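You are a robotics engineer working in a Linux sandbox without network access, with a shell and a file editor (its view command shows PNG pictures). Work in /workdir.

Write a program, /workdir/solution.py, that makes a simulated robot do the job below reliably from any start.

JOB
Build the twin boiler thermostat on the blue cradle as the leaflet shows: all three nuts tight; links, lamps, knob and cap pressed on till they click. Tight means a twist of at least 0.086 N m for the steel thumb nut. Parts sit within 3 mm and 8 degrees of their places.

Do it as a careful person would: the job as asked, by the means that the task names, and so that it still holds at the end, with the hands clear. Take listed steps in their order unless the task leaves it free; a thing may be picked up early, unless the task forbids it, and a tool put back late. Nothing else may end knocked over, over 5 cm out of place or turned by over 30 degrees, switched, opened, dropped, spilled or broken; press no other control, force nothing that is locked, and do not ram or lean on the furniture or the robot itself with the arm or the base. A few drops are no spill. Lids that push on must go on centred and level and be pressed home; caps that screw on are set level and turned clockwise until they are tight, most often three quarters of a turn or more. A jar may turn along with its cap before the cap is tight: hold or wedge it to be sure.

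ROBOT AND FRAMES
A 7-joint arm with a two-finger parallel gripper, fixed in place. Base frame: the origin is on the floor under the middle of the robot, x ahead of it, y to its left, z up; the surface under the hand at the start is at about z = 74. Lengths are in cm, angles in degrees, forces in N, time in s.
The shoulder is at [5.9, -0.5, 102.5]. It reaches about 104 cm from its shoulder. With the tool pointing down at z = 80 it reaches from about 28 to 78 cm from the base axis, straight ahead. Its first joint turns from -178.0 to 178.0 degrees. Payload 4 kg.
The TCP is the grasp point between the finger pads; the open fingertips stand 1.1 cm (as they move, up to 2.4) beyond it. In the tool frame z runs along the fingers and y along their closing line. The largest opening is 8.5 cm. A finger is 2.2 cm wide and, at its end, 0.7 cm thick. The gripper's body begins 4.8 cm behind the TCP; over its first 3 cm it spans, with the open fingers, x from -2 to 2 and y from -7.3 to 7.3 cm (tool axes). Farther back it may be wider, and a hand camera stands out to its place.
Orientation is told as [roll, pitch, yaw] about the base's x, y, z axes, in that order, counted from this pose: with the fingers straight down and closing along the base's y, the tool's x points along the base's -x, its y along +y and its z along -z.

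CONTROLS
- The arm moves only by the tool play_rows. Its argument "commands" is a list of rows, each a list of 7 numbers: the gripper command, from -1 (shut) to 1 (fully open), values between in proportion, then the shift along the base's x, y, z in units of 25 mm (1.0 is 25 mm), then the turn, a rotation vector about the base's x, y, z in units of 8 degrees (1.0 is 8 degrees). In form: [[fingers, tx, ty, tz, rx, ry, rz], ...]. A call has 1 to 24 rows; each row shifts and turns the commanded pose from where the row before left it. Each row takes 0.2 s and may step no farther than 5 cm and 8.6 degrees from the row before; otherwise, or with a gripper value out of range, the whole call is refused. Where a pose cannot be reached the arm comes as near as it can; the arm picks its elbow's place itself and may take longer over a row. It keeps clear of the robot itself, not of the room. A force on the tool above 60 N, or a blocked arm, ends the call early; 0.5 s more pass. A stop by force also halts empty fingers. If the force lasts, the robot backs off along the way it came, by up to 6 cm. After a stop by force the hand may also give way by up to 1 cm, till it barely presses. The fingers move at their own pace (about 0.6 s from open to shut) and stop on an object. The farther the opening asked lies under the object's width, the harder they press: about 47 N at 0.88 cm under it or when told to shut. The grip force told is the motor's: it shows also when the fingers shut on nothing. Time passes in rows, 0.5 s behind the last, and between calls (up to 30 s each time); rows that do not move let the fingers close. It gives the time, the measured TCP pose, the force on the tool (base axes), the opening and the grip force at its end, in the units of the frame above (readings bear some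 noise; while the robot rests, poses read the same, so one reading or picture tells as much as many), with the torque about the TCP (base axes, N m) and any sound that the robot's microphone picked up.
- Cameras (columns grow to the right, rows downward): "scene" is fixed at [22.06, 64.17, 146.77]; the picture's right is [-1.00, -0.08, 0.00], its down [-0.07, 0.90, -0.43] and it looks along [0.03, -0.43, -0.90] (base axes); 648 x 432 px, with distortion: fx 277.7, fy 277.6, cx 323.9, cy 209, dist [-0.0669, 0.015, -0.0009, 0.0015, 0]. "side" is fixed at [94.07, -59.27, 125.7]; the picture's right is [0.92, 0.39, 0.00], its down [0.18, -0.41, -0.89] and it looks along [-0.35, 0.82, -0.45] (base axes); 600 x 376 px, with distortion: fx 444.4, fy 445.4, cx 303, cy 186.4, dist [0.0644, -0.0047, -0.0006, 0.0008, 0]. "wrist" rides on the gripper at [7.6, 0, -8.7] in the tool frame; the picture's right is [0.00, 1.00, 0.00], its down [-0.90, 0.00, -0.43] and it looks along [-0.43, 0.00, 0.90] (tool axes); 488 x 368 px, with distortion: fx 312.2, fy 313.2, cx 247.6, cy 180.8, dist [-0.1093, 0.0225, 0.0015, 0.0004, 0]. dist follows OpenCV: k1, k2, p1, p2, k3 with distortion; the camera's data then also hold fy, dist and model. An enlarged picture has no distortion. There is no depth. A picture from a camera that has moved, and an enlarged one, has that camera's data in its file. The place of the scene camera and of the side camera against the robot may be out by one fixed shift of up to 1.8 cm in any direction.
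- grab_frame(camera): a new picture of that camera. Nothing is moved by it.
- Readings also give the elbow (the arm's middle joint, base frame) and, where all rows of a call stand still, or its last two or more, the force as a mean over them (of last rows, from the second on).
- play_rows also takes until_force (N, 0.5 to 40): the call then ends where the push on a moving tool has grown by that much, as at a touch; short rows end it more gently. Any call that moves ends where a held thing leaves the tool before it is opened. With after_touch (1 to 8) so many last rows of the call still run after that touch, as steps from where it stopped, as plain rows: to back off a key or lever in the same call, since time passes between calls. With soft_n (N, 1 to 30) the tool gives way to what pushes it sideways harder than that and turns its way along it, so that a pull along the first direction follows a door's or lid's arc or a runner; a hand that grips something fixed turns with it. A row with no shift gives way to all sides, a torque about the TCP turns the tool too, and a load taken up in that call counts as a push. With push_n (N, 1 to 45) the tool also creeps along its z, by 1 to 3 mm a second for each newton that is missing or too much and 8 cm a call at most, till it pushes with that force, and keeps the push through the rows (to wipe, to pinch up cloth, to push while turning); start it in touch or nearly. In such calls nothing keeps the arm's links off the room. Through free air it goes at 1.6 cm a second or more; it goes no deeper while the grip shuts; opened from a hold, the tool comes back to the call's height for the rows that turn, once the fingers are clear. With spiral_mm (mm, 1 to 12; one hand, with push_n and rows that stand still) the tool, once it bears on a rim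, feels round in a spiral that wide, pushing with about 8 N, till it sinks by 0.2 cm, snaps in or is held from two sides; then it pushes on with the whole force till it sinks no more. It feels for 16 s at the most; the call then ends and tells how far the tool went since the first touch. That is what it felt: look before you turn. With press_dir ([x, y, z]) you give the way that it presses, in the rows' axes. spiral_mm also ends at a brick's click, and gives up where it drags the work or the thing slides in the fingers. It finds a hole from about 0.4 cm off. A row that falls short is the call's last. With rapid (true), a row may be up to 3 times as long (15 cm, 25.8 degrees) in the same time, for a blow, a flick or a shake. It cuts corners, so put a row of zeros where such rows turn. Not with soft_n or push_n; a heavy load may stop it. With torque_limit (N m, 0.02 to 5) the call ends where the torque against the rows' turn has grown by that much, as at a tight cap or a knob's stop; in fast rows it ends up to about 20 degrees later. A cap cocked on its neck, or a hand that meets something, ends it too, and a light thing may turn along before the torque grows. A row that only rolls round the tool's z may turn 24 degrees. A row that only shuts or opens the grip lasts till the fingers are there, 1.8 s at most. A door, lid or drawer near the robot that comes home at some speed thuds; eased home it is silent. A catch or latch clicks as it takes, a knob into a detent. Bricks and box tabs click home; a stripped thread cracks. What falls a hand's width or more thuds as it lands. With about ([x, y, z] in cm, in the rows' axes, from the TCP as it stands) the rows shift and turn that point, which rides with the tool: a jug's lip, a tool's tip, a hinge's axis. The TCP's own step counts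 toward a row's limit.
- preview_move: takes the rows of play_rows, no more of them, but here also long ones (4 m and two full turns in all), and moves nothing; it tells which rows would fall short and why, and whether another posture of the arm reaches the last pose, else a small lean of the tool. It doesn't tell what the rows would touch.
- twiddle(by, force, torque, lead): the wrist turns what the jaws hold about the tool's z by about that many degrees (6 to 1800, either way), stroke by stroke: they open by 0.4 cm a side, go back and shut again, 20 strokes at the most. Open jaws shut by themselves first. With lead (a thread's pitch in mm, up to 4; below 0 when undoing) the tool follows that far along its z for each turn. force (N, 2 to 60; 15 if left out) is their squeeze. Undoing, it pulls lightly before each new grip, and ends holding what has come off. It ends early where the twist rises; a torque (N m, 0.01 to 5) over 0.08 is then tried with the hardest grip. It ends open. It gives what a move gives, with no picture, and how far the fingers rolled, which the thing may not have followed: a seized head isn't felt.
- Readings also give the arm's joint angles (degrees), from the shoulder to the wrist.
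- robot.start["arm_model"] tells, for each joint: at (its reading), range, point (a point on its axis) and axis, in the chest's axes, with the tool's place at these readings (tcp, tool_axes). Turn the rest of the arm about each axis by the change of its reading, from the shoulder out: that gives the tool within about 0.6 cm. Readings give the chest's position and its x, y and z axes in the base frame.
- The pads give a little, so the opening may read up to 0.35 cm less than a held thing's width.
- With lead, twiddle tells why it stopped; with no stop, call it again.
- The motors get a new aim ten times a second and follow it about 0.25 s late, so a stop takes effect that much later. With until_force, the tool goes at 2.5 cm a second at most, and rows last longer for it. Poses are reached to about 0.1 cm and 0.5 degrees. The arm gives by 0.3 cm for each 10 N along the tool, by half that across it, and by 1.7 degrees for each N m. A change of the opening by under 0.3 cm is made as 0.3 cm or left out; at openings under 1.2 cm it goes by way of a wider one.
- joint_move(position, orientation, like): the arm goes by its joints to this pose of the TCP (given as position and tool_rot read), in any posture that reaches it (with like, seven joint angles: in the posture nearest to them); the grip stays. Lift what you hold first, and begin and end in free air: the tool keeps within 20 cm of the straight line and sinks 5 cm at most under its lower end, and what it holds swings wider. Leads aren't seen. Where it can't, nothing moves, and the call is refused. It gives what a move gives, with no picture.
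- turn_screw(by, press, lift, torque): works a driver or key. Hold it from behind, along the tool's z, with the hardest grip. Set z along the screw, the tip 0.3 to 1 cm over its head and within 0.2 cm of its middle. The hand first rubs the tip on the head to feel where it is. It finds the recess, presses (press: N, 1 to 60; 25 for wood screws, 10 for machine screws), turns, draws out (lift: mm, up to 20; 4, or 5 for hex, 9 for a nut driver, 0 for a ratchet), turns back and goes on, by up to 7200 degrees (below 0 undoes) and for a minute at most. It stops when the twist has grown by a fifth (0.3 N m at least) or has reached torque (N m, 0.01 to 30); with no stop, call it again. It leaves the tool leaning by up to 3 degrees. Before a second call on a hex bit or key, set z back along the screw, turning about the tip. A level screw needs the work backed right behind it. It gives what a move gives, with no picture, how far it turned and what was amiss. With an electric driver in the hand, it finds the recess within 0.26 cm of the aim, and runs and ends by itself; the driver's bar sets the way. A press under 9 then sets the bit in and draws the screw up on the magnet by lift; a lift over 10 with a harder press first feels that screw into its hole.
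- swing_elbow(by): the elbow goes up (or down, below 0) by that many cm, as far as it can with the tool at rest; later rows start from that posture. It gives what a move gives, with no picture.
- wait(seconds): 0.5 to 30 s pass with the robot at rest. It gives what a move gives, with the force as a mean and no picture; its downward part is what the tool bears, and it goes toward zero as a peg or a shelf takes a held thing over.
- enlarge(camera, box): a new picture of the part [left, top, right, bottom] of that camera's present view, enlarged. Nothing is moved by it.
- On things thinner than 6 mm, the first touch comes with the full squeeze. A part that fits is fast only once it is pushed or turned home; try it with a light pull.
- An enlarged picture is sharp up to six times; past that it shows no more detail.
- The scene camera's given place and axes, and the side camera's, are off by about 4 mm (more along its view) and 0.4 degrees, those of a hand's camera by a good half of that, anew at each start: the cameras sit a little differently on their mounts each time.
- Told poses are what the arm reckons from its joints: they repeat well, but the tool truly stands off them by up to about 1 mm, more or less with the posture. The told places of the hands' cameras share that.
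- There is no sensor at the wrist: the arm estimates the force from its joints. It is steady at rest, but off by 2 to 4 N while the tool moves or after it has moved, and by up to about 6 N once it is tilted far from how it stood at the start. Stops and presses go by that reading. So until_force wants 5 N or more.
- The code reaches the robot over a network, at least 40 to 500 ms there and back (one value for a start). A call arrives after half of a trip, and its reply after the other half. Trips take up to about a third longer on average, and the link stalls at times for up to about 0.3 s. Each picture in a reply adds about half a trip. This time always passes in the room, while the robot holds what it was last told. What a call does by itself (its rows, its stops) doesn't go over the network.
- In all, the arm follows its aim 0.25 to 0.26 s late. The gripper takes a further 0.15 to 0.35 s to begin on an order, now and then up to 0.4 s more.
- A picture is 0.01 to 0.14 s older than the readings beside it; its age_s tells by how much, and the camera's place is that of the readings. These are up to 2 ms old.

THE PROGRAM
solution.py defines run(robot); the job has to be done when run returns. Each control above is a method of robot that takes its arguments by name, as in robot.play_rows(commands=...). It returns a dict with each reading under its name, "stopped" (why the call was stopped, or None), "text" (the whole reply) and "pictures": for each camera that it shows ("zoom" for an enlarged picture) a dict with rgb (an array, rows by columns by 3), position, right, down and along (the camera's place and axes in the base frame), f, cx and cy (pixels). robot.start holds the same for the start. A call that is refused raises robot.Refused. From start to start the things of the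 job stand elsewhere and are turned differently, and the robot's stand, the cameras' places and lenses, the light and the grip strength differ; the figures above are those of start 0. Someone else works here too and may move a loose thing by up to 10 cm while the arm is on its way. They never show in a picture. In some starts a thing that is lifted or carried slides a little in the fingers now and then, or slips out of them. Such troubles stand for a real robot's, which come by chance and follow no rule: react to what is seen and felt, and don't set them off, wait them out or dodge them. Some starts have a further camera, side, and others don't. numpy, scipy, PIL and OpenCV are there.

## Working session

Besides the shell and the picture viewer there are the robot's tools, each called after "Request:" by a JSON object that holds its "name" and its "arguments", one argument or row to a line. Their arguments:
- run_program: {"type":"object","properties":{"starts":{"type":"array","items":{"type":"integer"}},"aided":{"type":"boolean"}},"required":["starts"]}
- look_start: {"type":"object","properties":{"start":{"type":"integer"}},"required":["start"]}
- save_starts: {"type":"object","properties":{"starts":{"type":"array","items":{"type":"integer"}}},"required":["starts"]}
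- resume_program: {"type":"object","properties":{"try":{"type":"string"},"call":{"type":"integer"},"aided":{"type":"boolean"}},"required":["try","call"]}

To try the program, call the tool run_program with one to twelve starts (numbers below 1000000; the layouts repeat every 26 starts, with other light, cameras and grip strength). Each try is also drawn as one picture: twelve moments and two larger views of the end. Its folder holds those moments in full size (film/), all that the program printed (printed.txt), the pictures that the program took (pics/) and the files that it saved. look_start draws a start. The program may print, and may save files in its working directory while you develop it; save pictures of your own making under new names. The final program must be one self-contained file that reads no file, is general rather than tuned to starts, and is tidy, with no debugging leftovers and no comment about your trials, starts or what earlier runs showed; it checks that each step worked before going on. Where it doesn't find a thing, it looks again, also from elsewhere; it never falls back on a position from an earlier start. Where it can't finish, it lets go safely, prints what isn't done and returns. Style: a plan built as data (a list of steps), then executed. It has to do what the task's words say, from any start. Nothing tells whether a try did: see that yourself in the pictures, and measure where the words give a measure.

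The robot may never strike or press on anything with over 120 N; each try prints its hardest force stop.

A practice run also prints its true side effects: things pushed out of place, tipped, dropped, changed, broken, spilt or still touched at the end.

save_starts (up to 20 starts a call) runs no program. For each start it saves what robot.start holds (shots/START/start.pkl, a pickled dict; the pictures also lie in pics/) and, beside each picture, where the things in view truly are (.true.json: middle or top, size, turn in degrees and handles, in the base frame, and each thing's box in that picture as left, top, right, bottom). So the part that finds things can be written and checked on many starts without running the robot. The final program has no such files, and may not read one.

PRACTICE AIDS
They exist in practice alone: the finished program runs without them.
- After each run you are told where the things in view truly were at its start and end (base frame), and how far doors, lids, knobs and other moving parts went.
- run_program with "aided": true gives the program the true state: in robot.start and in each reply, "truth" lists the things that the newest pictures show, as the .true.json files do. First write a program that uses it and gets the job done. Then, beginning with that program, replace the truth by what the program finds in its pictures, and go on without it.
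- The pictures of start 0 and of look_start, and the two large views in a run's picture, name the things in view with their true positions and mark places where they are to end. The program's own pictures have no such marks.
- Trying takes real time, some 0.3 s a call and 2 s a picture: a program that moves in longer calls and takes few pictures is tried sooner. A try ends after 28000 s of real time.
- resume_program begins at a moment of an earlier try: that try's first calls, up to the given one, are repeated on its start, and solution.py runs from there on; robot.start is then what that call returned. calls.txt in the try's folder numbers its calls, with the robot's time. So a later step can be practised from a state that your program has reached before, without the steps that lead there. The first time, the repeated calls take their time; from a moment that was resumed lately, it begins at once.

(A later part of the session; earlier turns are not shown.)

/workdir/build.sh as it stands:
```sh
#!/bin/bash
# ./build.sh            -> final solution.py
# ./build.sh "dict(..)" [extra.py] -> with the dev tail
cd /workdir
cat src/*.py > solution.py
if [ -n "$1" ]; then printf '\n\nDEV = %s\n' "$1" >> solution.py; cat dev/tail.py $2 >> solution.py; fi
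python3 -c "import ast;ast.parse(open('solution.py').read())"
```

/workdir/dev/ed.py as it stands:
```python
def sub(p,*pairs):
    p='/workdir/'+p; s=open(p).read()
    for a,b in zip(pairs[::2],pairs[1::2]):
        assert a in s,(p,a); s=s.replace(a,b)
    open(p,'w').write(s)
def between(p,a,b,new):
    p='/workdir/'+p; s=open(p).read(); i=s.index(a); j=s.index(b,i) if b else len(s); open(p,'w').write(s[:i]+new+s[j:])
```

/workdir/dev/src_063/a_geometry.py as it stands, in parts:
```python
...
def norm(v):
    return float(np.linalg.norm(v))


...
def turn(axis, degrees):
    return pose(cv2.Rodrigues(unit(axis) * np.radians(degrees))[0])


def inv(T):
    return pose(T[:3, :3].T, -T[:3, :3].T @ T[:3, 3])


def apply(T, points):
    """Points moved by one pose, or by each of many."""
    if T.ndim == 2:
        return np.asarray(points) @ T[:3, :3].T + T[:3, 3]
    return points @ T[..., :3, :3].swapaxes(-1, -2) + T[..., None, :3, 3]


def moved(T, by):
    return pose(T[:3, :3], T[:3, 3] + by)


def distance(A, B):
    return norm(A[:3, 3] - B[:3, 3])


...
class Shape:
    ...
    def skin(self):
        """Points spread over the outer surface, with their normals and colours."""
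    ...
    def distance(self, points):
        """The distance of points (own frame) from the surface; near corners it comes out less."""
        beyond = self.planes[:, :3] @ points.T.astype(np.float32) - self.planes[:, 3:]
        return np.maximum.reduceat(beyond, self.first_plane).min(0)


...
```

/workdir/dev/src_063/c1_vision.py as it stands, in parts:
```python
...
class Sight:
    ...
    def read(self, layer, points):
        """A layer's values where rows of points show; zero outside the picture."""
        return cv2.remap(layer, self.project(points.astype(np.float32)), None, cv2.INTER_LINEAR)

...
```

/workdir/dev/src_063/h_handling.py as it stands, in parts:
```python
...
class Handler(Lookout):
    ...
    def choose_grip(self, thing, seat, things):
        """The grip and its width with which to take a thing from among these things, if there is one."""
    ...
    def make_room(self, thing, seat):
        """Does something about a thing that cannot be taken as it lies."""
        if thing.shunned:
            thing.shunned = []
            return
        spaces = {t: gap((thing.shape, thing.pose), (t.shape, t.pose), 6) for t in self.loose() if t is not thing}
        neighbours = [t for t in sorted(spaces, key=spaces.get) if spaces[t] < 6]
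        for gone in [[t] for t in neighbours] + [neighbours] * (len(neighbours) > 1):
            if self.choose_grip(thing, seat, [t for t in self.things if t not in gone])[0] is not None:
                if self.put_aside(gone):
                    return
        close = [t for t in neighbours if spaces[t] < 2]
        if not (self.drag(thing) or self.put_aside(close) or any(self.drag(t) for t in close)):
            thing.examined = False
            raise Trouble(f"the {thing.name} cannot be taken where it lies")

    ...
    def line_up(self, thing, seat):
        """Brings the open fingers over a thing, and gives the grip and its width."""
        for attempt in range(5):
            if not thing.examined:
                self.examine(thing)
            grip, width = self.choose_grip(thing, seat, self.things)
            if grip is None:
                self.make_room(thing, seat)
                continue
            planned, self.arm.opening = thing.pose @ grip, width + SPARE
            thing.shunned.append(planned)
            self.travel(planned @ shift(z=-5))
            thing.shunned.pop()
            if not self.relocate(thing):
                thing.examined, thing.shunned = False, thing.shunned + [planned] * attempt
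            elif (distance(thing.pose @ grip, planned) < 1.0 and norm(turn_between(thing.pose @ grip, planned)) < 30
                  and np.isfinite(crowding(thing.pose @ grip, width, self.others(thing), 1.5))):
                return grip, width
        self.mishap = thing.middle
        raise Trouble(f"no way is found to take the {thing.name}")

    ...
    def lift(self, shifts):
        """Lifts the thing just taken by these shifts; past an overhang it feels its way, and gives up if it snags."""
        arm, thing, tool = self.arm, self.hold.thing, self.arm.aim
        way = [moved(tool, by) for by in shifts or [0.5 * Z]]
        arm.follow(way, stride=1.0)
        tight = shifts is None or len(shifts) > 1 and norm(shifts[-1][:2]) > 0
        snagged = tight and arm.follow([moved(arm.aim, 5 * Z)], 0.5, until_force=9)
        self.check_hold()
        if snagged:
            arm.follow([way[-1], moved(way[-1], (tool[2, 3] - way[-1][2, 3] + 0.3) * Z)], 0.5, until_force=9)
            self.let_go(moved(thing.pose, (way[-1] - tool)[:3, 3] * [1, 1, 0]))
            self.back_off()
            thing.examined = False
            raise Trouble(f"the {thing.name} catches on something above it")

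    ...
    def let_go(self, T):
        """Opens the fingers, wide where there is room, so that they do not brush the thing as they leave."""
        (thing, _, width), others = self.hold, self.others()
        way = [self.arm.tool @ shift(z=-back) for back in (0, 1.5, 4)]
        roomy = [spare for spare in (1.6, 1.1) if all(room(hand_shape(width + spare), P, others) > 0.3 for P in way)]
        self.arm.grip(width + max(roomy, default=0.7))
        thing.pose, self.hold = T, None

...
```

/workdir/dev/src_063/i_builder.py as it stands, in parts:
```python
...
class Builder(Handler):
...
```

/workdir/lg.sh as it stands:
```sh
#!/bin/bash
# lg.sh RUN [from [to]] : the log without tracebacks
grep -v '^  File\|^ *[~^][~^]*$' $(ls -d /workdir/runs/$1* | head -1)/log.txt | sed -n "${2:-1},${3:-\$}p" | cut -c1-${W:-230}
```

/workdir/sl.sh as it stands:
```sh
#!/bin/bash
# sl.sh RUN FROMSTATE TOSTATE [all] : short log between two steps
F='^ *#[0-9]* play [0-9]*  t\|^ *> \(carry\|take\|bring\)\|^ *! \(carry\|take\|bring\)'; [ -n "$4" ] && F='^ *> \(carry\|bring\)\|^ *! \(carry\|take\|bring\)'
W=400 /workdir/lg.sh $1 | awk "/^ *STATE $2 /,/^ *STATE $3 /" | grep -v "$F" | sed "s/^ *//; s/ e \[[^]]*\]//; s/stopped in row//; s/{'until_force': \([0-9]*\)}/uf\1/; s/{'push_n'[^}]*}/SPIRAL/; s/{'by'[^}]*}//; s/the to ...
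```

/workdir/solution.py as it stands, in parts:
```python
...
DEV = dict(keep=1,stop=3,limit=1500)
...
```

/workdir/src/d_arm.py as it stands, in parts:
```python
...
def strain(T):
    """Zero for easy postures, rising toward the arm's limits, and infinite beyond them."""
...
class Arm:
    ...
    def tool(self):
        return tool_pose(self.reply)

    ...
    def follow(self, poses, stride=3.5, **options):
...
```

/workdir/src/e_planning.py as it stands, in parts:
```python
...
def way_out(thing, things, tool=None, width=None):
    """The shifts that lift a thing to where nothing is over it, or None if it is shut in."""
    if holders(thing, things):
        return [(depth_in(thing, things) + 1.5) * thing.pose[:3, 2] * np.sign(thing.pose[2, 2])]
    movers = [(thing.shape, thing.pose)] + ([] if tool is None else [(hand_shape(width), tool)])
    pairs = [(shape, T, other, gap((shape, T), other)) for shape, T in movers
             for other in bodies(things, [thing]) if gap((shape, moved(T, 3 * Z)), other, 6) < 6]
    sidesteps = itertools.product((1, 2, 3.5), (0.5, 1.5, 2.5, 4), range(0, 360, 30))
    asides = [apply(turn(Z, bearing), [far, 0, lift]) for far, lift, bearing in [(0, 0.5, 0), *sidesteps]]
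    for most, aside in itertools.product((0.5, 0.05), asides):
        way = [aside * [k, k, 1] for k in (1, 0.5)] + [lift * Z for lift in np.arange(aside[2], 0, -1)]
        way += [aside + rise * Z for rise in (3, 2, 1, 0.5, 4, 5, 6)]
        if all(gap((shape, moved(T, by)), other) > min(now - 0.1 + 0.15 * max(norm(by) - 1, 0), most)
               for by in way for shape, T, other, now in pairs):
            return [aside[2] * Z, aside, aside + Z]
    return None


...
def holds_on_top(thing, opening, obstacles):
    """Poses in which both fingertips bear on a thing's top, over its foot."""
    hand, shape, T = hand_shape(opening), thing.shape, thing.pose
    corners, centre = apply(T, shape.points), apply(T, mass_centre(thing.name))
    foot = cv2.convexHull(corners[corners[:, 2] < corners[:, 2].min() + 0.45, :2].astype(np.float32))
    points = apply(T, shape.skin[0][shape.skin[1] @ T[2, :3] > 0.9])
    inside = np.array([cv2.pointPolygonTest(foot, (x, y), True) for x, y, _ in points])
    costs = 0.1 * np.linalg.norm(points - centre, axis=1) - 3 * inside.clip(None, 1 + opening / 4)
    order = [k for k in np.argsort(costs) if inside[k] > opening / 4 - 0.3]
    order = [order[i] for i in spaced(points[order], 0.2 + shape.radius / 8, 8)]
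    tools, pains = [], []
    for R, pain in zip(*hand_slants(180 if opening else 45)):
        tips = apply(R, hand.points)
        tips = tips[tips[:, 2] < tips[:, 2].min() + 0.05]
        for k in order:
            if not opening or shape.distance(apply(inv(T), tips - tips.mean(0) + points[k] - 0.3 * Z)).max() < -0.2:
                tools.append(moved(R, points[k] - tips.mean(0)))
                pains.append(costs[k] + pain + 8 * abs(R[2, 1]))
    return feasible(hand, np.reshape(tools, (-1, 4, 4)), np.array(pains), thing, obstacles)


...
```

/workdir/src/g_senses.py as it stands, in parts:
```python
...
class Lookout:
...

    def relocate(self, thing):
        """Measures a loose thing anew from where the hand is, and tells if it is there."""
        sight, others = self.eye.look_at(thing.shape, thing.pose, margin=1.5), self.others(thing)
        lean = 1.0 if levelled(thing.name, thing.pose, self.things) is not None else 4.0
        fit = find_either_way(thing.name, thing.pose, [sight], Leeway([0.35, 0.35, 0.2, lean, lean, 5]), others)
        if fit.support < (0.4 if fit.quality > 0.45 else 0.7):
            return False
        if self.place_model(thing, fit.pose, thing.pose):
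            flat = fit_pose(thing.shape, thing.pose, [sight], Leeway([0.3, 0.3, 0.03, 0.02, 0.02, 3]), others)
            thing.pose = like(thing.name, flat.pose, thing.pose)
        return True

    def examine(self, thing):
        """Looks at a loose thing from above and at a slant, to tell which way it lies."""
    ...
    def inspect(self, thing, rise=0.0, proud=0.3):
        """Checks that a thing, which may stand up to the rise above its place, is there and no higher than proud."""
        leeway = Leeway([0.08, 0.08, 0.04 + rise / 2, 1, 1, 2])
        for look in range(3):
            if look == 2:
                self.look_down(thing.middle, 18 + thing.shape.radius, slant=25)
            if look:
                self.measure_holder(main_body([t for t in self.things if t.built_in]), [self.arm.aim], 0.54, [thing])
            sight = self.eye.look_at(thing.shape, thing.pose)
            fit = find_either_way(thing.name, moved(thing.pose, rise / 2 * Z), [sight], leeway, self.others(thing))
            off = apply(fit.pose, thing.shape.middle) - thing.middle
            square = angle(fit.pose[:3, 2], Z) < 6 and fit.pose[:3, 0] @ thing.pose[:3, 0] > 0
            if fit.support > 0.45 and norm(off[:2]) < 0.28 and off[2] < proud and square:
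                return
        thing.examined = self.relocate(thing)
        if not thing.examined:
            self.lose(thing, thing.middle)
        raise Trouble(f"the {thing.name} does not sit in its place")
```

```bash
cd /workdir; python3 - <<'EOF'
exec(open('/workdir/dev/ed.py').read())
sub('src/e_planning.py',
'''    sidesteps = itertools.product((1, 2, 3.5), (0.5, 1.5, 2.5, 4), range(0, 360, 30))
    asides = [apply(turn(Z, bearing), [far, 0, lift]) for far, lift, bearing in [(0, 0.5, 0), *sidesteps]]
    for most, aside in itertools.product((0.5, 0.05), asides):
        way = [aside * [k, k, 1] for k in (1, 0.5)] + [lift * Z for lift in np.arange(aside[2], 0, -1)]
''','''    sidesteps = itertools.product((1, 2, 3.5, 6), (0.5, 1.5, 2.5, 4), range(0, 360, 30))
    asides = [apply(turn(Z, bearing), [far, 0, lift]) for far, lift, bearing in sidesteps]
    asides = [0.5 * Z] + [aside for aside in asides if tool is None or np.isfinite(strain(moved(tool, aside + Z)))]
    for most, aside in itertools.product((0.5, 0.05), asides):
        way = [aside * [k, k, 1] for k in (1, 0.5, 0.75, 0.25)] + [lift * Z for lift in np.arange(aside[2], 0, -1)]
''',
'''    points = apply(T, shape.skin[0][shape.skin[1] @ T[2, :3] > 0.9])
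''','''    points = apply(T, shape.skin[0][shape.skin[1] @ T[2, :3] > 0.9])
    points = points[shape.distance(apply(inv(T), points - 0.3 * Z)) < -0.2]
''')
sub('src/h_handling.py',
'''        arm.follow(way, stride=1.0)
        tight = shifts is None or len(shifts) > 1 and norm(shifts[-1][:2]) > 0
        snagged = tight and arm.follow([moved(arm.aim, 5 * Z)], 0.5, until_force=9)
''','''        arm.follow(way, stride=1.0)
        tight = shifts is None or len(shifts) > 1 and norm(shifts[-1][:2]) > 0
        snagged = tight and (distance(arm.tool, way[-1]) > 0.5
                             or arm.follow([moved(arm.aim, 5 * Z)], 0.5, until_force=9))
''')
EOF
python3 -m dev.h67; grep -n "def skin" -A22 src/a_geometry.py; sed -n '/def lift/,/raise Trouble/p' src/h_handling.py
```

```text
[-12.6    5.47   4.08] [-0.08  0.49 -0.87] [0.99 0.16 0.  ] True [-0.37  4.99  0.  ] 8
[-12.4    5.72   4.18] [-0.41  0.29 -0.87] [ 0.91  0.22 -0.35] True [5.73 5.58 0.  ] 7
[-12.6    5.47   4.08] [-0.08  0.49 -0.87] [0.99 0.16 0.  ] True [-0.37  4.99  0.  ] 7
[-19.68  10.92   3.87] [-0.7   0.51 -0.5 ] [ 0.41 -0.29 -0.87] True [4.78 9.91 0.  ] 7
[-12.4    5.72   4.18] [-0.41  0.29 -0.87] [ 0.91  0.22 -0.35] True [5.73 5.58 0.  ] 7
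197:    def skin(self):
198-        """Points spread over the outer surface, with their normals and colours."""
199-        hulls = [ConvexHull(s.points) for s in self.solids]
200-        corners = np.concatenate([h.points[h.simplices] for h in hulls])
201-        normals = np.concatenate([h.equations[:, :3] for h in hulls])
202-        colours = np.concatenate([[s.colour] * len(h.simplices) for s, h in zip(self.solids, hulls)])
203-        areas = np.linalg.norm(np.cross(corners[:, 1] - corners[:, 0], corners[:, 2] - corners[:, 0]), axis=1)
204-        for colour in set(colours):
205-            areas[colours == colour] /= np.sqrt(areas[colours == colour].sum())
206-        dice = np.random.default_rng(0)
207-        k = dice.choice(len(areas), 1200, p=areas / areas.sum())
208-        points = np.einsum("nc,nci->ni", dice.dirichlet([1, 1, 1], len(k)), corners[k])
209-        outer = self.distance(points + 0.01 * normals[k]) > 0
210-        return points[outer], normals[k][outer], colours[k][outer]
211-
212-    @functools.cached_property
213-    def wire(self):
214-        """Points along all edges, close enough together to show where the shape meets another."""
215-        a, b = self.edges[:, 0], self.edges[:, 1]
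216-        counts = (np.linalg.norm(b - a, axis=1) / 0.3).astype(int) + 1
217-        points = np.concatenate([np.linspace(p, q, n + 1) for p, q, n in zip(a, b, counts)])
218-        return points[np.unique((points / 0.15).round(), axis=0, return_index=True)[1]]
219-
    def lift(self, shifts):
        """Lifts the thing just taken by these shifts; past an overhang it feels its way, and gives up if it snags."""
        arm, thing, tool = self.arm, self.hold.thing, self.arm.aim
        way = [moved(tool, by) for by in shifts or [0.5 * Z]]
        arm.follow(way, stride=1.0)
        tight = shifts is None or len(shifts) > 1 and norm(shifts[-1][:2]) > 0
        snagged = tight and (distance(arm.tool, way[-1]) > 0.5
                             or arm.follow([moved(arm.aim, 5 * Z)], 0.5, until_force=9))
        self.check_hold()
        if snagged:
            arm.follow([way[-1], moved(way[-1], (tool[2, 3] - way[-1][2, 3] + 0.3) * Z)], 0.5, until_force=9)
            self.let_go(moved(thing.pose, (way[-1] - tool)[:3, 3] * [1, 1, 0]))
            self.back_off()
            thing.examined = False
            raise Trouble(f"the {thing.name} catches on something above it")
```

```bash
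cd /workdir; python3 - <<'EOF'
exec(open('/workdir/dev/ed.py').read())
sub('src/h_handling.py',
'''        tight = shifts is None or len(shifts) > 1 and norm(shifts[-1][:2]) > 0
        snagged = tight and (distance(arm.tool, way[-1]) > 0.5
                             or arm.follow([moved(arm.aim, 5 * Z)], 0.5, until_force=9))
''','''        there, tight = arm.aim, shifts is None or len(shifts) > 1 and norm(shifts[-1][:2]) > 0
        snagged = tight and (distance(there, way[-1]) > 0.5 or arm.follow([moved(there, 5 * Z)], 0.5, until_force=9))
''','''            arm.follow([way[-1], moved(way[-1], (tool[2, 3] - way[-1][2, 3] + 0.3) * Z)], 0.5, until_force=9)
            self.let_go(moved(thing.pose, (way[-1] - tool)[:3, 3] * [1, 1, 0]))
''','''            arm.follow([there, moved(there, (tool[2, 3] - there[2, 3] + 0.3) * Z)], 0.5, until_force=9)
            self.let_go(moved(thing.pose, (there - tool)[:3, 3] * [1, 1, 0]))
''')
EOF
awk 'length>120{print FILENAME": "FNR}' src/*.py; ./build.sh "dict(keep=1,stop=3,limit=1200)"
```

```text
(no output)
```

Request:
{"name": "run_program", "arguments": {
  "starts": [67,119,171,197]
}}

```text
start 67: the program ran to its end; ended at 283 s after 145 calls; force stops 0; side effects: none; picture: runs/065_start67/film.png
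truly, at the start (base frame, cm): back plate middle [14.1, 49.8, 77.7], turned 124.0 degrees; brass immersion sleeve middle [45.8, 50.7, 77.0], turned -111.0 degrees; brass immersion sleeve middle [29.3, 76.7, 75.1], turned -65.0 degrees; control thermostat middle [26.4, 47.5, 76.1], turned 41.0 degrees; safety limiter middle [27.1, 63.5, 75.7], turned -67.0 degrees; clamp bar middle [27.5, 53.1, 74.4], turned -35.0 degrees; terminal block middle [59.5, 20.1, 75.7], turned -46.0 degrees; cable gland middle [66.9, 12.4, 75.4], turned -46.0 degrees; terminal block middle [62.9, 16.5, 75.7], turned -46.0 degrees; cable gland middle [70.7, 8.4, 75.4], turned -46.0 degrees; housing hood middle [60.8, 35.4, 76.8], turned -56.0 degrees; link plug middle [54.8, 15.6, 75.1], turned -46.0 degrees; link plug middle [58.2, 12.0, 75.1], turned -46.0 degrees; steel thumb nut middle [52.4, 11.2, 74.9], turned -46.0 degrees; steel thumb nut middle [56.2, 7.3, 74.9], turned -46.0 degrees; steel thumb nut middle [60.1, 3.3, 74.9], turned -46.0 degrees
truly, at the end (base frame, cm): back plate middle [45.2, 38.2, 83.9], turned 135.0 degrees; brass immersion sleeve middle [43.2, 40.3, 79.0], turned -45.0 degrees; brass immersion sleeve middle [47.2, 36.2, 79.0], turned 75.0 degrees; control thermostat middle [26.4, 47.5, 76.1], turned 41.0 degrees; safety limiter middle [27.1, 63.5, 75.7], turned -67.0 degrees; clamp bar middle [27.5, 53.1, 74.4], turned -35.0 degrees; terminal block middle [59.5, 20.1, 75.7], turned -46.0 degrees; cable gland middle [66.9, 12.4, 75.4], turned -46.0 degrees; terminal block middle [62.9, 16.5, 75.7], turned -46.0 degrees; cable gland middle [70.7, 8.4, 75.4], turned -46.0 degrees; housing hood middle [60.8, 35.4, 76.8], turned -56.0 degrees; link plug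 middle [54.8, 15.6, 75.1], turned -46.0 degrees; link plug middle [58.2, 12.0, 75.1], turned -46.0 degrees; steel thumb nut middle [52.4, 11.2, 74.9], turned -46.0 degrees; steel thumb nut middle [56.2, 7.3, 74.9], turned -46.0 degrees; steel thumb nut middle [60.1, 3.3, 74.9], turned -46.0 degrees
real 329 s, calls 145

start 119: the program ran to its end; ended at 255 s after 141 calls; force stops 0; side effects: none; picture: runs/065_start119/film.png
truly, at the start (base frame, cm): back plate middle [14.2, 49.8, 77.7], turned 124.0 degrees; brass immersion sleeve middle [45.8, 50.7, 77.0], turned -111.0 degrees; brass immersion sleeve middle [29.3, 76.7, 75.1], turned -65.0 degrees; control thermostat middle [26.4, 47.5, 76.1], turned 41.0 degrees; safety limiter middle [27.1, 63.5, 75.7], turned -67.0 degrees; clamp bar middle [27.5, 53.1, 74.4], turned -35.0 degrees; terminal block middle [59.5, 20.1, 75.7], turned -46.0 degrees; cable gland middle [66.9, 12.3, 75.4], turned -46.0 degrees; terminal block middle [62.9, 16.5, 75.7], turned -46.0 degrees; cable gland middle [70.7, 8.4, 75.4], turned -46.0 degrees; housing hood middle [60.8, 35.4, 76.8], turned -56.0 degrees; link plug middle [54.8, 15.6, 75.1], turned -46.0 degrees; link plug middle [58.2, 11.9, 75.1], turned -46.0 degrees; steel thumb nut middle [52.4, 11.2, 74.9], turned -46.0 degrees; steel thumb nut middle [56.2, 7.2, 74.9], turned -46.0 degrees; steel thumb nut middle [60.1, 3.3, 74.9], turned -46.0 degrees
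truly, at the end (base frame, cm): back plate middle [45.2, 38.2, 83.9], turned 135.0 degrees; brass immersion sleeve middle [43.1, 40.3, 79.0], turned -45.0 degrees; brass immersion sleeve middle [47.3, 36.1, 79.0], turned 75.0 degrees; control thermostat middle [26.4, 47.5, 76.1], turned 41.0 degrees; safety limiter middle [27.1, 63.5, 75.7], turned -67.0 degrees; clamp bar middle [27.5, 53.1, 74.4], turned -35.0 degrees; terminal block middle [59.5, 20.1, 75.7], turned -46.0 degrees; cable gland middle [66.9, 12.3, 75.4], turned -46.0 degrees; terminal block middle [62.9, 16.5, 75.7], turned -46.0 degrees; cable gland middle [70.7, 8.4, 75.4], turned -46.0 degrees; housing hood middle [60.8, 35.4, 76.8], turned -56.0 degrees; link plug middle [54.8, 15.6, 75.1], turned -46.0 degrees; link plug middle [58.2, 11.9, 75.1], turned -46.0 degrees; steel thumb nut middle [52.4, 11.2, 74.9], turned -46.0 degrees; steel thumb nut middle [56.2, 7.2, 74.9], turned -46.0 degrees; steel thumb nut middle [60.1, 3.3, 74.9], turned -46.0 degrees
real 303 s, calls 141

start 171: the program ran to its end; ended at 1382 s after 532 calls; force stops 0; side effects: none; picture: runs/065_start171/film.png
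truly, at the start (base frame, cm): back plate middle [14.2, 49.8, 77.7], turned 124.0 degrees; brass immersion sleeve middle [45.8, 50.7, 77.0], turned -111.0 degrees; brass immersion sleeve middle [29.3, 76.7, 75.1], turned -65.0 degrees; control thermostat middle [26.4, 47.5, 76.1], turned 41.0 degrees; safety limiter middle [27.1, 63.5, 75.7], turned -67.0 degrees; clamp bar middle [27.5, 53.1, 74.4], turned -35.0 degrees; terminal block middle [59.5, 20.1, 75.7], turned -46.0 degrees; cable gland middle [66.9, 12.3, 75.4], turned -46.0 degrees; terminal block middle [62.9, 16.5, 75.7], turned -46.0 degrees; cable gland middle [70.7, 8.4, 75.4], turned -46.0 degrees; housing hood middle [60.8, 35.4, 76.8], turned -56.0 degrees; link plug middle [54.8, 15.6, 75.1], turned -46.0 degrees; link plug middle [58.2, 11.9, 75.1], turned -46.0 degrees; steel thumb nut middle [52.4, 11.2, 74.9], turned -46.0 degrees; steel thumb nut middle [56.2, 7.2, 74.9], turned -46.0 degrees; steel thumb nut middle [60.1, 3.3, 74.9], turned -46.0 degrees
truly, at the end (base frame, cm): back plate middle [45.2, 38.2, 83.9], turned 135.0 degrees; brass immersion sleeve middle [43.2, 40.3, 79.0], turned -45.0 degrees; brass immersion sleeve middle [35.7, 77.8, 74.7], turned -50.0 degrees; control thermostat middle [26.4, 47.5, 76.1], turned 41.0 degrees; safety limiter middle [27.1, 63.5, 75.7], turned -67.0 degrees; clamp bar middle [27.5, 53.1, 74.4], turned -35.0 degrees; terminal block middle [59.5, 20.1, 75.7], turned -46.0 degrees; cable gland middle [66.9, 12.3, 75.4], turned -46.0 degrees; terminal block middle [62.9, 16.5, 75.7], turned -46.0 degrees; cable gland middle [70.7, 8.4, 75.4], turned -46.0 degrees; housing hood middle [60.8, 35.4, 76.8], turned -56.0 degrees; link plug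 middle [54.8, 15.6, 75.1], turned -46.0 degrees; link plug middle [58.2, 11.9, 75.1], turned -46.0 degrees; steel thumb nut middle [52.4, 11.2, 74.9], turned -46.0 degrees; steel thumb nut middle [56.2, 7.2, 74.9], turned -46.0 degrees; steel thumb nut middle [60.1, 3.3, 74.9], turned -46.0 degrees
right sleeve: no way is found to take the sleeve
right sleeve: no way is found to take the sleeve
right sleeve: no way is found to take the sleeve
right sleeve: no way is found to take the sleeve
right sleeve: no way is found to take the sleeve
right sleeve: no way is found to take the sleeve
right sleeve: no way is found to take the sleeve
right sleeve: no way is found to take the sleeve
right sleeve: no way is found to take the sleeve
right sleeve: no way is found to take the sleeve
right sleeve: no way is found to take the sleeve
LIMIT
real 1201 s, calls 532

start 197: the program ran to its end; ended at 435 s after 204 calls; force stops 0; side effects: none; picture: runs/065_start197/film.png
truly, at the start (base frame, cm): back plate middle [14.2, 49.8, 77.7], turned 124.0 degrees; brass immersion sleeve middle [45.8, 50.7, 77.0], turned -111.0 degrees; brass immersion sleeve middle [29.3, 76.7, 75.1], turned -65.0 degrees; control thermostat middle [26.4, 47.5, 76.1], turned 41.0 degrees; safety limiter middle [27.1, 63.5, 75.7], turned -67.0 degrees; clamp bar middle [27.5, 53.1, 74.4], turned -35.0 degrees; terminal block middle [59.5, 20.1, 75.7], turned -46.0 degrees; cable gland middle [66.9, 12.3, 75.4], turned -46.0 degrees; terminal block middle [62.9, 16.5, 75.7], turned -46.0 degrees; cable gland middle [70.7, 8.4, 75.4], turned -46.0 degrees; housing hood middle [60.8, 35.4, 76.8], turned -56.0 degrees; link plug middle [54.8, 15.6, 75.1], turned -46.0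 degrees; link plug middle [58.2, 11.9, 75.1], turned -46.0 degrees; steel thumb nut middle [52.4, 11.2, 74.9], turned -46.0 degrees; steel thumb nut middle [56.2, 7.2, 74.9], turned -46.0 degrees; steel thumb nut middle [60.1, 3.3, 74.9], turned -46.0 degrees
truly, at the end (base frame, cm): back plate middle [45.3, 38.2, 83.9], turned 135.0 degrees; brass immersion sleeve middle [43.3, 40.3, 79.0], turned -45.0 degrees; brass immersion sleeve middle [47.3, 36.2, 79.0], turned 135.0 degrees; control thermostat middle [26.4, 47.5, 76.1], turned 41.0 degrees; safety limiter middle [27.1, 63.5, 75.7], turned -67.0 degrees; clamp bar middle [27.5, 53.1, 74.4], turned -35.0 degrees; terminal block middle [59.5, 20.1, 75.7], turned -46.0 degrees; cable gland middle [66.9, 12.3, 75.4], turned -46.0 degrees; terminal block middle [62.9, 16.5, 75.7], turned -46.0 degrees; cable gland middle [70.7, 8.4, 75.4], turned -46.0 degrees; housing hood middle [60.8, 35.4, 76.8], turned -56.0 degrees; link plug middle [54.8, 15.6, 75.1], turned -46.0 degrees; link plug middle [58.2, 11.9, 75.1], turned -46.0 degrees; steel thumb nut middle [52.4, 11.2, 74.9], turned -46.0 degrees; steel thumb nut middle [56.2, 7.2, 74.9], turned -46.0 degrees; steel thumb nut middle [60.1, 3.3, 74.9], turned -46.0 degrees
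back plate: the plate slipped out of the fingers
left sleeve: the sleeve slipped out of the fingers
real 519 s, calls 204
```

```bash
cd /workdir; W=170 ./sl.sh 065_start171 2 3 all | sed -n 1,130p | grep -v SPIRAL
```

```text
STATE 2 call 68
> do right sleeve (194s)
> take sleeve (196s)
> examine sleeve (196s)
#69 play 18 t152 [27.89, 71.79, 89.21] F [1.5, 0.4, 1.1] w 3.35 0.0 j3 9 
#70 play 2 t153 [27.85, 71.71, 89.1] F [0.9, -0.5, -0.4] w 8.53 0.0 j3 9 
find sleeve (True,) [0.62, 0.62, 0.62] [29.33 76.67 74.76] [-0.87 -0.49 0.05]
#72 play 6 t157 [28.42, 73.69, 85.78] F [0.3, -0.6, 0.5] w 8.53 0.0 j3 10 
f015 sleeve q0.83 s0.75 v0.69 [-0.05 -0.08 0.55 -4.75 5.97 0.55]
f016 sleeve q0.83 s0.75 v0.69 [-0.05 -0.08 0.55 -4.75 5.97 0.55]
f017 sleeve q0.79 s0.68 v0.61 [-0.06 -0.09 0.59 -5.12 -1.66 0.61]
f018 sleeve q0.79 s0.68 v0.61 [-0.06 -0.09 0.59 -5.12 -1.66 0.61]
f019 sleeve q0.83 s0.74 v0.69 [-0.05 0.02 0.56 -4.34 5.91 -0.74]
f020 sleeve q0.83 s0.74 v0.69 [-0.05 0.02 0.56 -4.34 5.91 -0.74]
> make_room sleeve (205s)
> drag sleeve (205s)
#74 play 10 t168 [31.09, 77.71, 83.35] F [0.2, -0.1, 0.8] w 2.95 0.0 j3 23 
f021 sleeve q0.83 s0.86 v0.81 [-0.05 0.07 0.01 -1.14 0.52 -0.15]
#76 play 2 t170 [31.04, 77.71, 83.37] F [0.9, -0.1, 0.5] w 0.0 37.6 j3 23 
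#77 play 4 t172 [30.96, 77.76, 79.65] F [0.2, 1.0, 0.6] w 0.0 37.3 j3 23 
#78 play 11 uf7 t175 [31.09, 77.87, 78.41] F [0.0, 0.8, -0.2] w 0.0 37.5 j3 23 11: TOUCH
#85 play 1 t182 [35.89, 78.67, 80.5] F [-0.3, -0.5, 1.5] w 0.0 37.8 j3 21 
= drag 1.0
> examine sleeve (233s)
#86 play 8 t185 [32.14, 72.89, 89.68] F [1.0, 1.4, 0.6] w 0.0 37.3 j3 6 
#87 play 2 t187 [32.13, 72.9, 89.7] F [1.2, 1.3, 0.6] w 8.5 0.1 j3 6 
find sleeve (True,) [0.83, 0.83, 0.66] [33.89 77.55 74.71] [-0.87 -0.49 0.05]
#89 play 4 t189 [32.5, 73.7, 85.43] F [2.0, -0.3, 1.7] w 8.5 0.1 j3 5 
f022 sleeve q0.84 s0.71 v1.00 [ 0.01 0.01 -0.05 0.58 -0.25 0.01]
f023 sleeve q0.84 s0.71 v1.00 [ 0.01 0.01 -0.05 0.58 -0.25 0.01]
f024 sleeve q0.83 s0.71 v1.00 [ 0.02 -0.09 -0.62 4.19 -7.39 0.39]
f025 sleeve q0.83 s0.71 v1.00 [ 0.02 -0.09 -0.62 4.19 -7.39 0.39]
> make_room sleeve (242s)
> drag sleeve (252s)
#91 play 9 t217 [33.59, 77.22, 82.74] F [0.5, 0.2, 0.2] w 3.02 0.2 j3 20 
f026 sleeve q0.89 s0.82 v1.00 [-0.01 0.02 -0.06 0.72 -0.22 0.1 ]
f027 sleeve q0.89 s0.83 v1.00 [ 0.01 0.01 -0. 0. 0. -0.03]
#93 play 2 t219 [33.63, 77.21, 82.75] F [-0.2, 0.5, -0.8] w 0.0 33.4 j3 20 
#94 play 4 t220 [33.65, 77.23, 78.94] F [1.7, -0.5, 0.7] w 0.0 33.7 j3 20 
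#95 play 11 uf7 t224 [33.61, 77.39, 77.87] F [0.4, 0.5, 2.0] w 0.0 36.7 j3 20 11: TOUCH
#99 play 1 t228 [35.64, 77.3, 80.03] F [0.9, 0.4, 0.7] w 0.0 32.7 j3 19 
= drag 1.0
> examine sleeve (292s)
#100 play 8 t230 [33.85, 72.99, 89.22] F [-0.5, -0.6, 0.4] w 0.0 33.2 j3 3 
#101 play 2 t232 [33.85, 73.01, 89.25] F [-0.5, -0.6, 0.4] w 8.53 0.1 j3 3 
find sleeve (True,) [0.82, 0.82, 0.63] [35.69 77.76 74.72] [-0.87 -0.49 0.05]
#103 play 7 t235 [33.2, 71.36, 84.78] F [2.0, -0.7, -0.2] w 8.53 0.0 j3 2 
f028 sleeve q0.85 s0.74 v1.00 [-0.01 -0.01 0.2 -1.72 -0.31 0.04]
f029 sleeve q0.85 s0.74 v1.00 [-0.01 -0.01 0.2 -1.72 -0.31 0.04]
f030 sleeve q0.85 s0.74 v1.00 [ 0.01 -0.02 0.18 -1.6 -0.05 -0.2 ]
f031 sleeve q0.85 s0.74 v1.00 [ 0.01 -0.02 0.18 -1.6 -0.05 -0.2 ]
#105 play 24 t244 [31.6, 73.82, 87.86] F [0.9, 0.2, 1.0] w 2.16 0.1 j3 -10 
#106 play 17 t249 [32.19, 75.4, 80.73] F [1.0, -0.7, -0.6] w 2.16 0.0 j3 -12 
f032 sleeve q0.00 s0.00 v0.00 [0. 0. 0. 0. 0. 0.]
> examine sleeve (308s)
#108 play 24 t255 [33.16, 73.57, 87.17] F [0.4, 1.1, -0.3] w 2.16 0.1 j3 -6 
#109 play 15 t258 [33.9, 73.02, 89.12] F [0.7, -0.7, -0.2] w 2.16 0.1 j3 -1 
#110 play 2 t260 [33.89, 73.0, 89.1] F [2.5, 1.0, 1.0] w 8.53 0.1 j3 -1 
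find sleeve (True,) [0.83, 0.83, 0.66] [35.68 77.76 74.7 ] [-0.87 -0.49 0.05]
#112 play 7 t264 [33.19, 71.38, 84.77] F [1.7, -0.1, -1.0] w 8.53 0.1 j3 -1 
f033 sleeve q0.86 s0.76 v1.00 [-0. -0. 0.09 0.69 -1.13 -0.19]
f034 sleeve q0.86 s0.76 v1.00 [-0. -0. 0.09 0.69 -1.13 -0.19]
f035 sleeve q0.86 s0.76 v1.00 [-0. 0.01 0.05 1.03 -0.91 -0.22]
f036 sleeve q0.86 s0.76 v1.00 [-0. 0.01 0.05 1.03 -0.91 -0.22]
> make_room sleeve (325s)
#114 play 24 t275 [31.63, 73.8, 87.82] F [0.8, 0.0, 0.4] w 2.23 0.0 j3 -14 
#115 play 17 t279 [32.21, 75.44, 80.67] F [-0.6, -0.4, 0.2] w 2.23 0.1 j3 -15 
f037 sleeve q0.00 s0.00 v0.00 [0. 0. 0. 0. 0. 0.]
! do no way is found to take the sleeve
> do right sleeve (336s)
> look_round (336s)
#117 play 24 t285 [34.13, 72.91, 93.69] F [1.4, -0.3, 0.3] w 2.23 0.0 j3 -10 
#118 play 12 t288 [33.89, 72.97, 100.79] F [1.3, -0.9, 0.9] w 2.23 0.1 j3 -8 
#119 play 2 t290 [33.89, 72.97, 100.8] F [1.4, -1.0, 0.8] w 8.53 0.0 j3 -8 
stock: dropped [] missing []
> take sleeve (346s)
> examine sleeve (346s)
#123 play 6 t295 [33.88, 72.92, 89.1] F [0.4, 0.2, 1.4] w 8.53 0.0 j3 -8 
find sleeve (True,) [0.8, 0.8, 0.64] [35.69 77.75 74.72] [-0.87 -0.49 0.05]
#125 play 7 t298 [33.17, 71.39, 84.83] F [1.1, 0.0, 0.3] w 8.53 0.0 j3 -5 
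f038 sleeve q0.85 s0.73 v1.00 [-0.01 -0.01 0.2 -1.45 -0.16 0.03]
f039 sleeve q0.85 s0.73 v1.00 [-0.01 -0.01 0.2 -1.45 -0.16 0.03]
f040 sleeve q0.84 s0.73 v1.00 [ 0. -0.02 0.17 -1.2 0. 0.22]
f041 sleeve q0.84 s0.73 v1.00 [ 0. -0.02 0.17 -1.2 0. 0.22]
> make_room sleeve (354s)
#127 play 24 t310 [31.58, 73.8, 87.86] F [1.5, -0.2, 0.5] w 2.12 0.1 j3 -19 
#128 play 17 t314 [32.21, 75.38, 80.7] F [-0.2, 0.6, 2.1] w 2.12 0.1 j3 -19 
f042 sleeve q0.00 s0.00 v0.00 [0. 0. 0. 0. 0. 0.]
> examine sleeve (366s)
#130 play 24 t320 [33.19, 73.48, 87.24] F [1.0, 1.6, 1.1] w 2.12 0.0 j3 -16 
#131 play 15 t324 [33.88, 72.97, 89.15] F [1.4, 0.1, 0.6] w 2.12 0.1 j3 -11 
#132 play 2 t326 [33.89, 72.96, 89.17] F [1.3, 0.1, 0.6] w 8.53 0.1 j3 -11 
find sleeve (True,) [0.8, 0.8, 0.64] [35.69 77.74 74.71] [-0.87 -0.49 0.06]
#134 play 7 t330 [33.21, 71.36, 84.65] F [2.5, -0.9, -0.7] w 8.53 0.1 j3 -7 
f043 sleeve q0.81 s0.68 v1.00 [-0.02 0. 0.26 -0.58 0.28 0.01]
f044 sleeve q0.81 s0.68 v1.00 [-0.02 0. 0.26 -0.58 0.28 0.01]
f045 sleeve q0.59 s0.40 v1.00 [0.01 0.04 0.32 2.62 1.84 0.9 ]
f046 sleeve q0.59 s0.40 v1.00 [0.01 0.04 0.32 2.62 1.84 0.9 ]
f047 sleeve q0.82 s0.69 v1.00 [-0.01 0. 0.23 -0.07 0.28 -0.06]
f048 sleeve q0.82 s0.69 v1.00 [-0.01 0. 0.23 -0.07 0.28 -0.06]
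> make_room sleeve (380s)
#136 play 24 t342 [31.59, 73.81, 87.85] F [0.7, 0.5, 0.5] w 2.2 0.1 j3 -22 
#137 play 17 t346 [32.12, 75.42, 80.69] F [0.0, -0.2, -0.6] w 2.2 0.1 j3 -21 
f049 sleeve q0.00 s0.00 v0.00 [0. 0. 0. 0. 0. 0.]
> examine sleeve (391s)
#139 play 24 t352 [33.14, 73.51, 87.06] F [0.2, 0.1, 0.0] w 2.16 0.0 j3 -20 
#140 play 15 t356 [33.79, 73.01, 89.03] F [-0.1, 0.2, 0.7] w 2.16 0.0 j3 -15 
#141 play 2 t358 [33.81, 73.02, 89.05] F [0.1, 0.3, 0.7] w 8.53 0.0 j3 -15 
find sleeve (True,) [0.8, 0.8, 0.64] [35.69 77.76 74.74] [-0.87 -0.49 0.05]
#143 play 7 t361 [33.19, 71.34, 84.81] F [2.0, -0.8, -0.2] w 8.53 0.0 j3 -10 
f050 sleeve q0.85 s0.74 v1.00 [-0. -0. 0.07 0.74 -1.05 -0.18]
f051 sleeve q0.85 s0.74 v1.00 [-0. -0. 0.07 0.74 -1.05 -0.18]
f052 sleeve q0.85 s0.74 v1.00 [ 0.02 0.02 0.06 1.05 -0.8 -0.14]
f053 sleeve q0.85 s0.74 v1.00 [ 0.02 0.02 0.06 1.05 -0.8 -0.14]
> make_room sleeve (405s)
! do no way is found to take the sleeve
> do right sleeve (405s)
> look_round (405s)
#145 play 9 t367 [33.8, 73.04, 100.71] F [0.1, 0.4, 0.0] w 8.53 0.1 j3 -16 
stock: dropped [] missing []
> take sleeve (411s)
```

```bash
cd /workdir; sed -n '/^class Thing/,/^def bodies/p' src/b2_kinds.py; python3 - <<'EOF'
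exec(open('/workdir/dev/ed.py').read())
sub('src/g_senses.py',
'''    def relocate(self, thing):
        """Measures a loose thing anew from where the hand is, and tells if it is there."""
''','''    def relocate(self, thing, just_seen=False):
        """Measures a loose thing anew from where the hand is, and tells if it is there.

        One that has just been seen from elsewhere may be hidden from here.
        """
''','''        if fit.support < (0.4 if fit.quality > 0.45 else 0.7):
            return False
''','''        if fit.support < (0.4 if fit.quality > 0.45 else 0.7):
            return just_seen and fit.shown < 0.15
''')
sub('src/h_handling.py',
'''        """Does something about a thing that cannot be taken as it lies."""
        if thing.shunned:
            thing.shunned = []
            return
''','''        """Does something about a thing that cannot be taken as it lies; every other time, failed grips get a new try."""
        thing.pardoned, thing.shunned = bool(thing.shunned) and not thing.pardoned, []
        if thing.pardoned:
            return
''','''            if not thing.examined:
                self.examine(thing)
            grip, width = self.choose_grip(thing, seat, self.things)
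''','''            unsure = not thing.examined
            if unsure:
                self.examine(thing)
            grip, width = self.choose_grip(thing, seat, self.things)
''','''            if not self.relocate(thing):
                thing.examined, thing.shunned''','''            if not self.relocate(thing, just_seen=unsure):
                thing.examined, thing.shunned''')
EOF
```

```text
class Thing:
    def __init__(self, name, at):
        self.name, self.kind, self.shape, self.pose = name, KINDS[name], SHAPES[name], at
        self.built_in = self.examined = self.tumbled = False
        self.refusals = self.turnings = 0
        self.shunned, self.put_down, self.dragged_from = [], [], []

    @property
    def middle(self):
        return apply(self.pose, self.shape.middle)

    @property
    def decks(self):
        """The heights at which something may lie on this thing; a small, loose one bears nothing."""
        return [self.pose[2, 3] + z for z in self.kind.decks if self.built_in or self.shape.radius > 8]


def bodies(things, without=()):
```

```bash
cd /workdir; python3 - <<'EOF'
exec(open('/workdir/dev/ed.py').read())
sub('src/b2_kinds.py','self.built_in = self.examined = self.tumbled = False','self.built_in = self.examined = self.tumbled = self.pardoned = False')
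EOF
awk 'length>120{print FILENAME": "FNR}' src/*.py
cat > dev/xlate.py <<'EOF'
_init3 = Builder.__init__
def init3(self, robot):
    real = robot.start
    _init3(self, robot)
    self.arm.reply = real; self.arm.aim = self.arm.tool; self.arm.opening = round(real['width'], 1); STATE['calls'] = DEV['call']
Builder.__init__ = init3
EOF
sed -i 's/every other time, failed grips get a new try\./every other time it retries failed grips./' src/h_handling.py; awk 'length>120{print FILENAME": "FNR}' src/*.py
./build.sh "dict(keep=1,first=2,stop=3,limit=900,state='/workdir/runs/065_start171/state_2.pkl',call=103)" dev/xlate.py
```

```text
src/h_handling.py: 24
```

Request:
{"name": "resume_program", "arguments": {
  "try": "065_start171",
  "call": 103
}}

```text
start 171: the program ran to its end; ended at 351 s after 51 calls; force stops 0; side effects: none; picture: runs/066_start171/film.png
truly, at the start (base frame, cm): back plate middle [14.2, 49.8, 77.7], turned 124.0 degrees; brass immersion sleeve middle [45.8, 50.7, 77.0], turned -111.0 degrees; brass immersion sleeve middle [29.3, 76.7, 75.1], turned -65.0 degrees; control thermostat middle [26.4, 47.5, 76.1], turned 41.0 degrees; safety limiter middle [27.1, 63.5, 75.7], turned -67.0 degrees; clamp bar middle [27.5, 53.1, 74.4], turned -35.0 degrees; terminal block middle [59.5, 20.1, 75.7], turned -46.0 degrees; cable gland middle [66.9, 12.3, 75.4], turned -46.0 degrees; terminal block middle [62.9, 16.5, 75.7], turned -46.0 degrees; cable gland middle [70.7, 8.4, 75.4], turned -46.0 degrees; housing hood middle [60.8, 35.4, 76.8], turned -56.0 degrees; link plug middle [54.8, 15.6, 75.1], turned -46.0 degrees; link plug middle [58.2, 11.9, 75.1], turned -46.0 degrees; steel thumb nut middle [52.4, 11.2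, 74.9], turned -46.0 degrees; steel thumb nut middle [56.2, 7.2, 74.9], turned -46.0 degrees; steel thumb nut middle [60.1, 3.3, 74.9], turned -46.0 degrees
truly, at the end (base frame, cm): back plate middle [45.2, 38.2, 83.9], turned 135.0 degrees; brass immersion sleeve middle [43.1, 40.3, 79.0], turned -45.0 degrees; brass immersion sleeve middle [47.3, 36.2, 79.0], turned 75.0 degrees; control thermostat middle [26.4, 47.5, 76.1], turned 41.0 degrees; safety limiter middle [27.1, 63.5, 75.7], turned -67.0 degrees; clamp bar middle [27.5, 53.1, 74.4], turned -35.0 degrees; terminal block middle [59.5, 20.1, 75.7], turned -46.0 degrees; cable gland middle [66.9, 12.3, 75.4], turned -46.0 degrees; terminal block middle [62.9, 16.5, 75.7], turned -46.0 degrees; cable gland middle [70.7, 8.4, 75.4], turned -46.0 degrees; housing hood middle [60.8, 35.4, 76.8], turned -56.0 degrees; link plug middle [54.8, 15.6, 75.1], turned -46.0 degrees; link plug middle [58.2, 11.9, 75.1], turned -46.0 degrees; steel thumb nut middle [52.4, 11.2, 74.9], turned -46.0 degrees; steel thumb nut middle [56.2, 7.2, 74.9], turned -46.0 degrees; steel thumb nut middle [60.1, 3.3, 74.9], turned -46.0 degrees
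real 283 s, calls 154
```

```bash
cd /workdir; W=150 ./sl.sh 066_start171 2 3 | grep -v "^f0.*v1.00" | head -50; ./build.sh; cp solution.py dev/solution_067.py; wc -l solution.py
```

```text
STATE 2 call 103
> do right sleeve (168s)
> examine sleeve (171s)
find sleeve (True,) [0.9, 0.9, 0.9] [35.71 77.74 74.73] [-0.86 -0.51 0.05]
f001 sleeve q0.88 s0.79 v0.99 [-0.05 -0.01 0.22 0.41 -0.81 -0.1 ]
f002 sleeve q0.88 s0.79 v0.99 [-0.05 -0.01 0.22 0.41 -0.81 -0.1 ]
f003 sleeve q0.05 s0.15 v0.69 [ 0.04 -0.13 -0.14 0.42 -0.51 -2.82]
f004 sleeve q0.05 s0.15 v0.69 [ 0.04 -0.13 -0.14 0.42 -0.51 -2.82]
f005 sleeve q0.00 s0.00 v0.00 [0. 0. 0. 0. 0. 0.]
#112 play 6 uf9 t259 [34.42, 76.89, 76.62] F [-1.5, -0.3, 4.2] w 2.16 0.0 j3 -11 
f006 sleeve q0.57 s0.43 v0.83 [0.01 0.03 0. 0.05 1.28 0.44]
f007 sleeve q0.66 s0.56 v0.82 [-0.07 0.02 -0.37 -0.04 2.9 -0.51]
#121 play 8 uf7 t285 [15.22, 59.36, 76.6] F [0.0, -0.3, 1.2] w 1.19 37.2 j3 -4 6: TOUCH
= lower 0.39
f008 sleeve q0.88 s0.83 v0.98 [-0.24 0.04 0.05 -0.05 0.25 -0.48]
f009 sleeve q0.87 s0.82 v0.98 [ 0.04 -0.03 0.01 0. 0. -0.02]
#128 play 6 uf9 t302 [13.25, 60.29, 76.64] F [-0.3, 0.8, 1.9] w 2.2 0.1 j3 -11 
f010 sleeve q0.82 s0.84 v0.97 [ 0.09 -0.03 0.04 -0.03 -0.15 0.37]
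f011 sleeve q0.83 s0.86 v0.97 [ 0.15 -0.03 -0.04 -0.1 -0.01 0.51]
#135 play 7 uf7 t318 [11.71, 63.11, 77.56] F [1.9, -4.1, 7.5] w 1.19 42.0 j3 -55 
= lower -0.11
f012 sleeve q0.89 s0.86 v0.93 [ 0.23 0. -0.05 -0.09 -0.22 -0.19]
f013 sleeve q0.88 s0.85 v0.93 [-0.03 0. -0. -0. -0. -0.01]
#141 play 5 uf9 t329 [10.17, 64.02, 81.77] F [0.2, 0.5, 1.7] w 2.81 0.1 j3 -29 
f014 plate q0.77 s0.68 v0.58 [ 0. -0.01 0.01 -0.01 0.01 -0.12]
f015 sleeve q0.74 s0.71 v0.94 [-0.01 0. -0.01 -0.49 0. 0.11]
f016 sleeve q0.73 s0.69 v0.94 [-0. 0. -0.02 -0.57 -0.06 0.18]
> put right sleeve (273s)
#149 play 7 uf7 t344 [47.33, 36.12, 88.35] F [0.5, 1.2, 1.3] w 1.73 41.0 j3 -23 
#150 play 9 uf7 t346 [47.3, 36.1, 84.07] F [0.9, 0.8, 0.2] w 1.73 40.6 j3 -22 
#151 play 6 uf7 t348 [47.33, 36.09, 83.91] F [1.0, 1.5, 0.9] w 1.73 41.3 j3 -22 6: TOUCH
= lower 0.05
= put 0.05
f017 sleeve q0.85 s0.90 v0.63 [0. 0.05 0.01 0.16 0.39 0.04]
STATE 3 call 154
2434 solution.py
```

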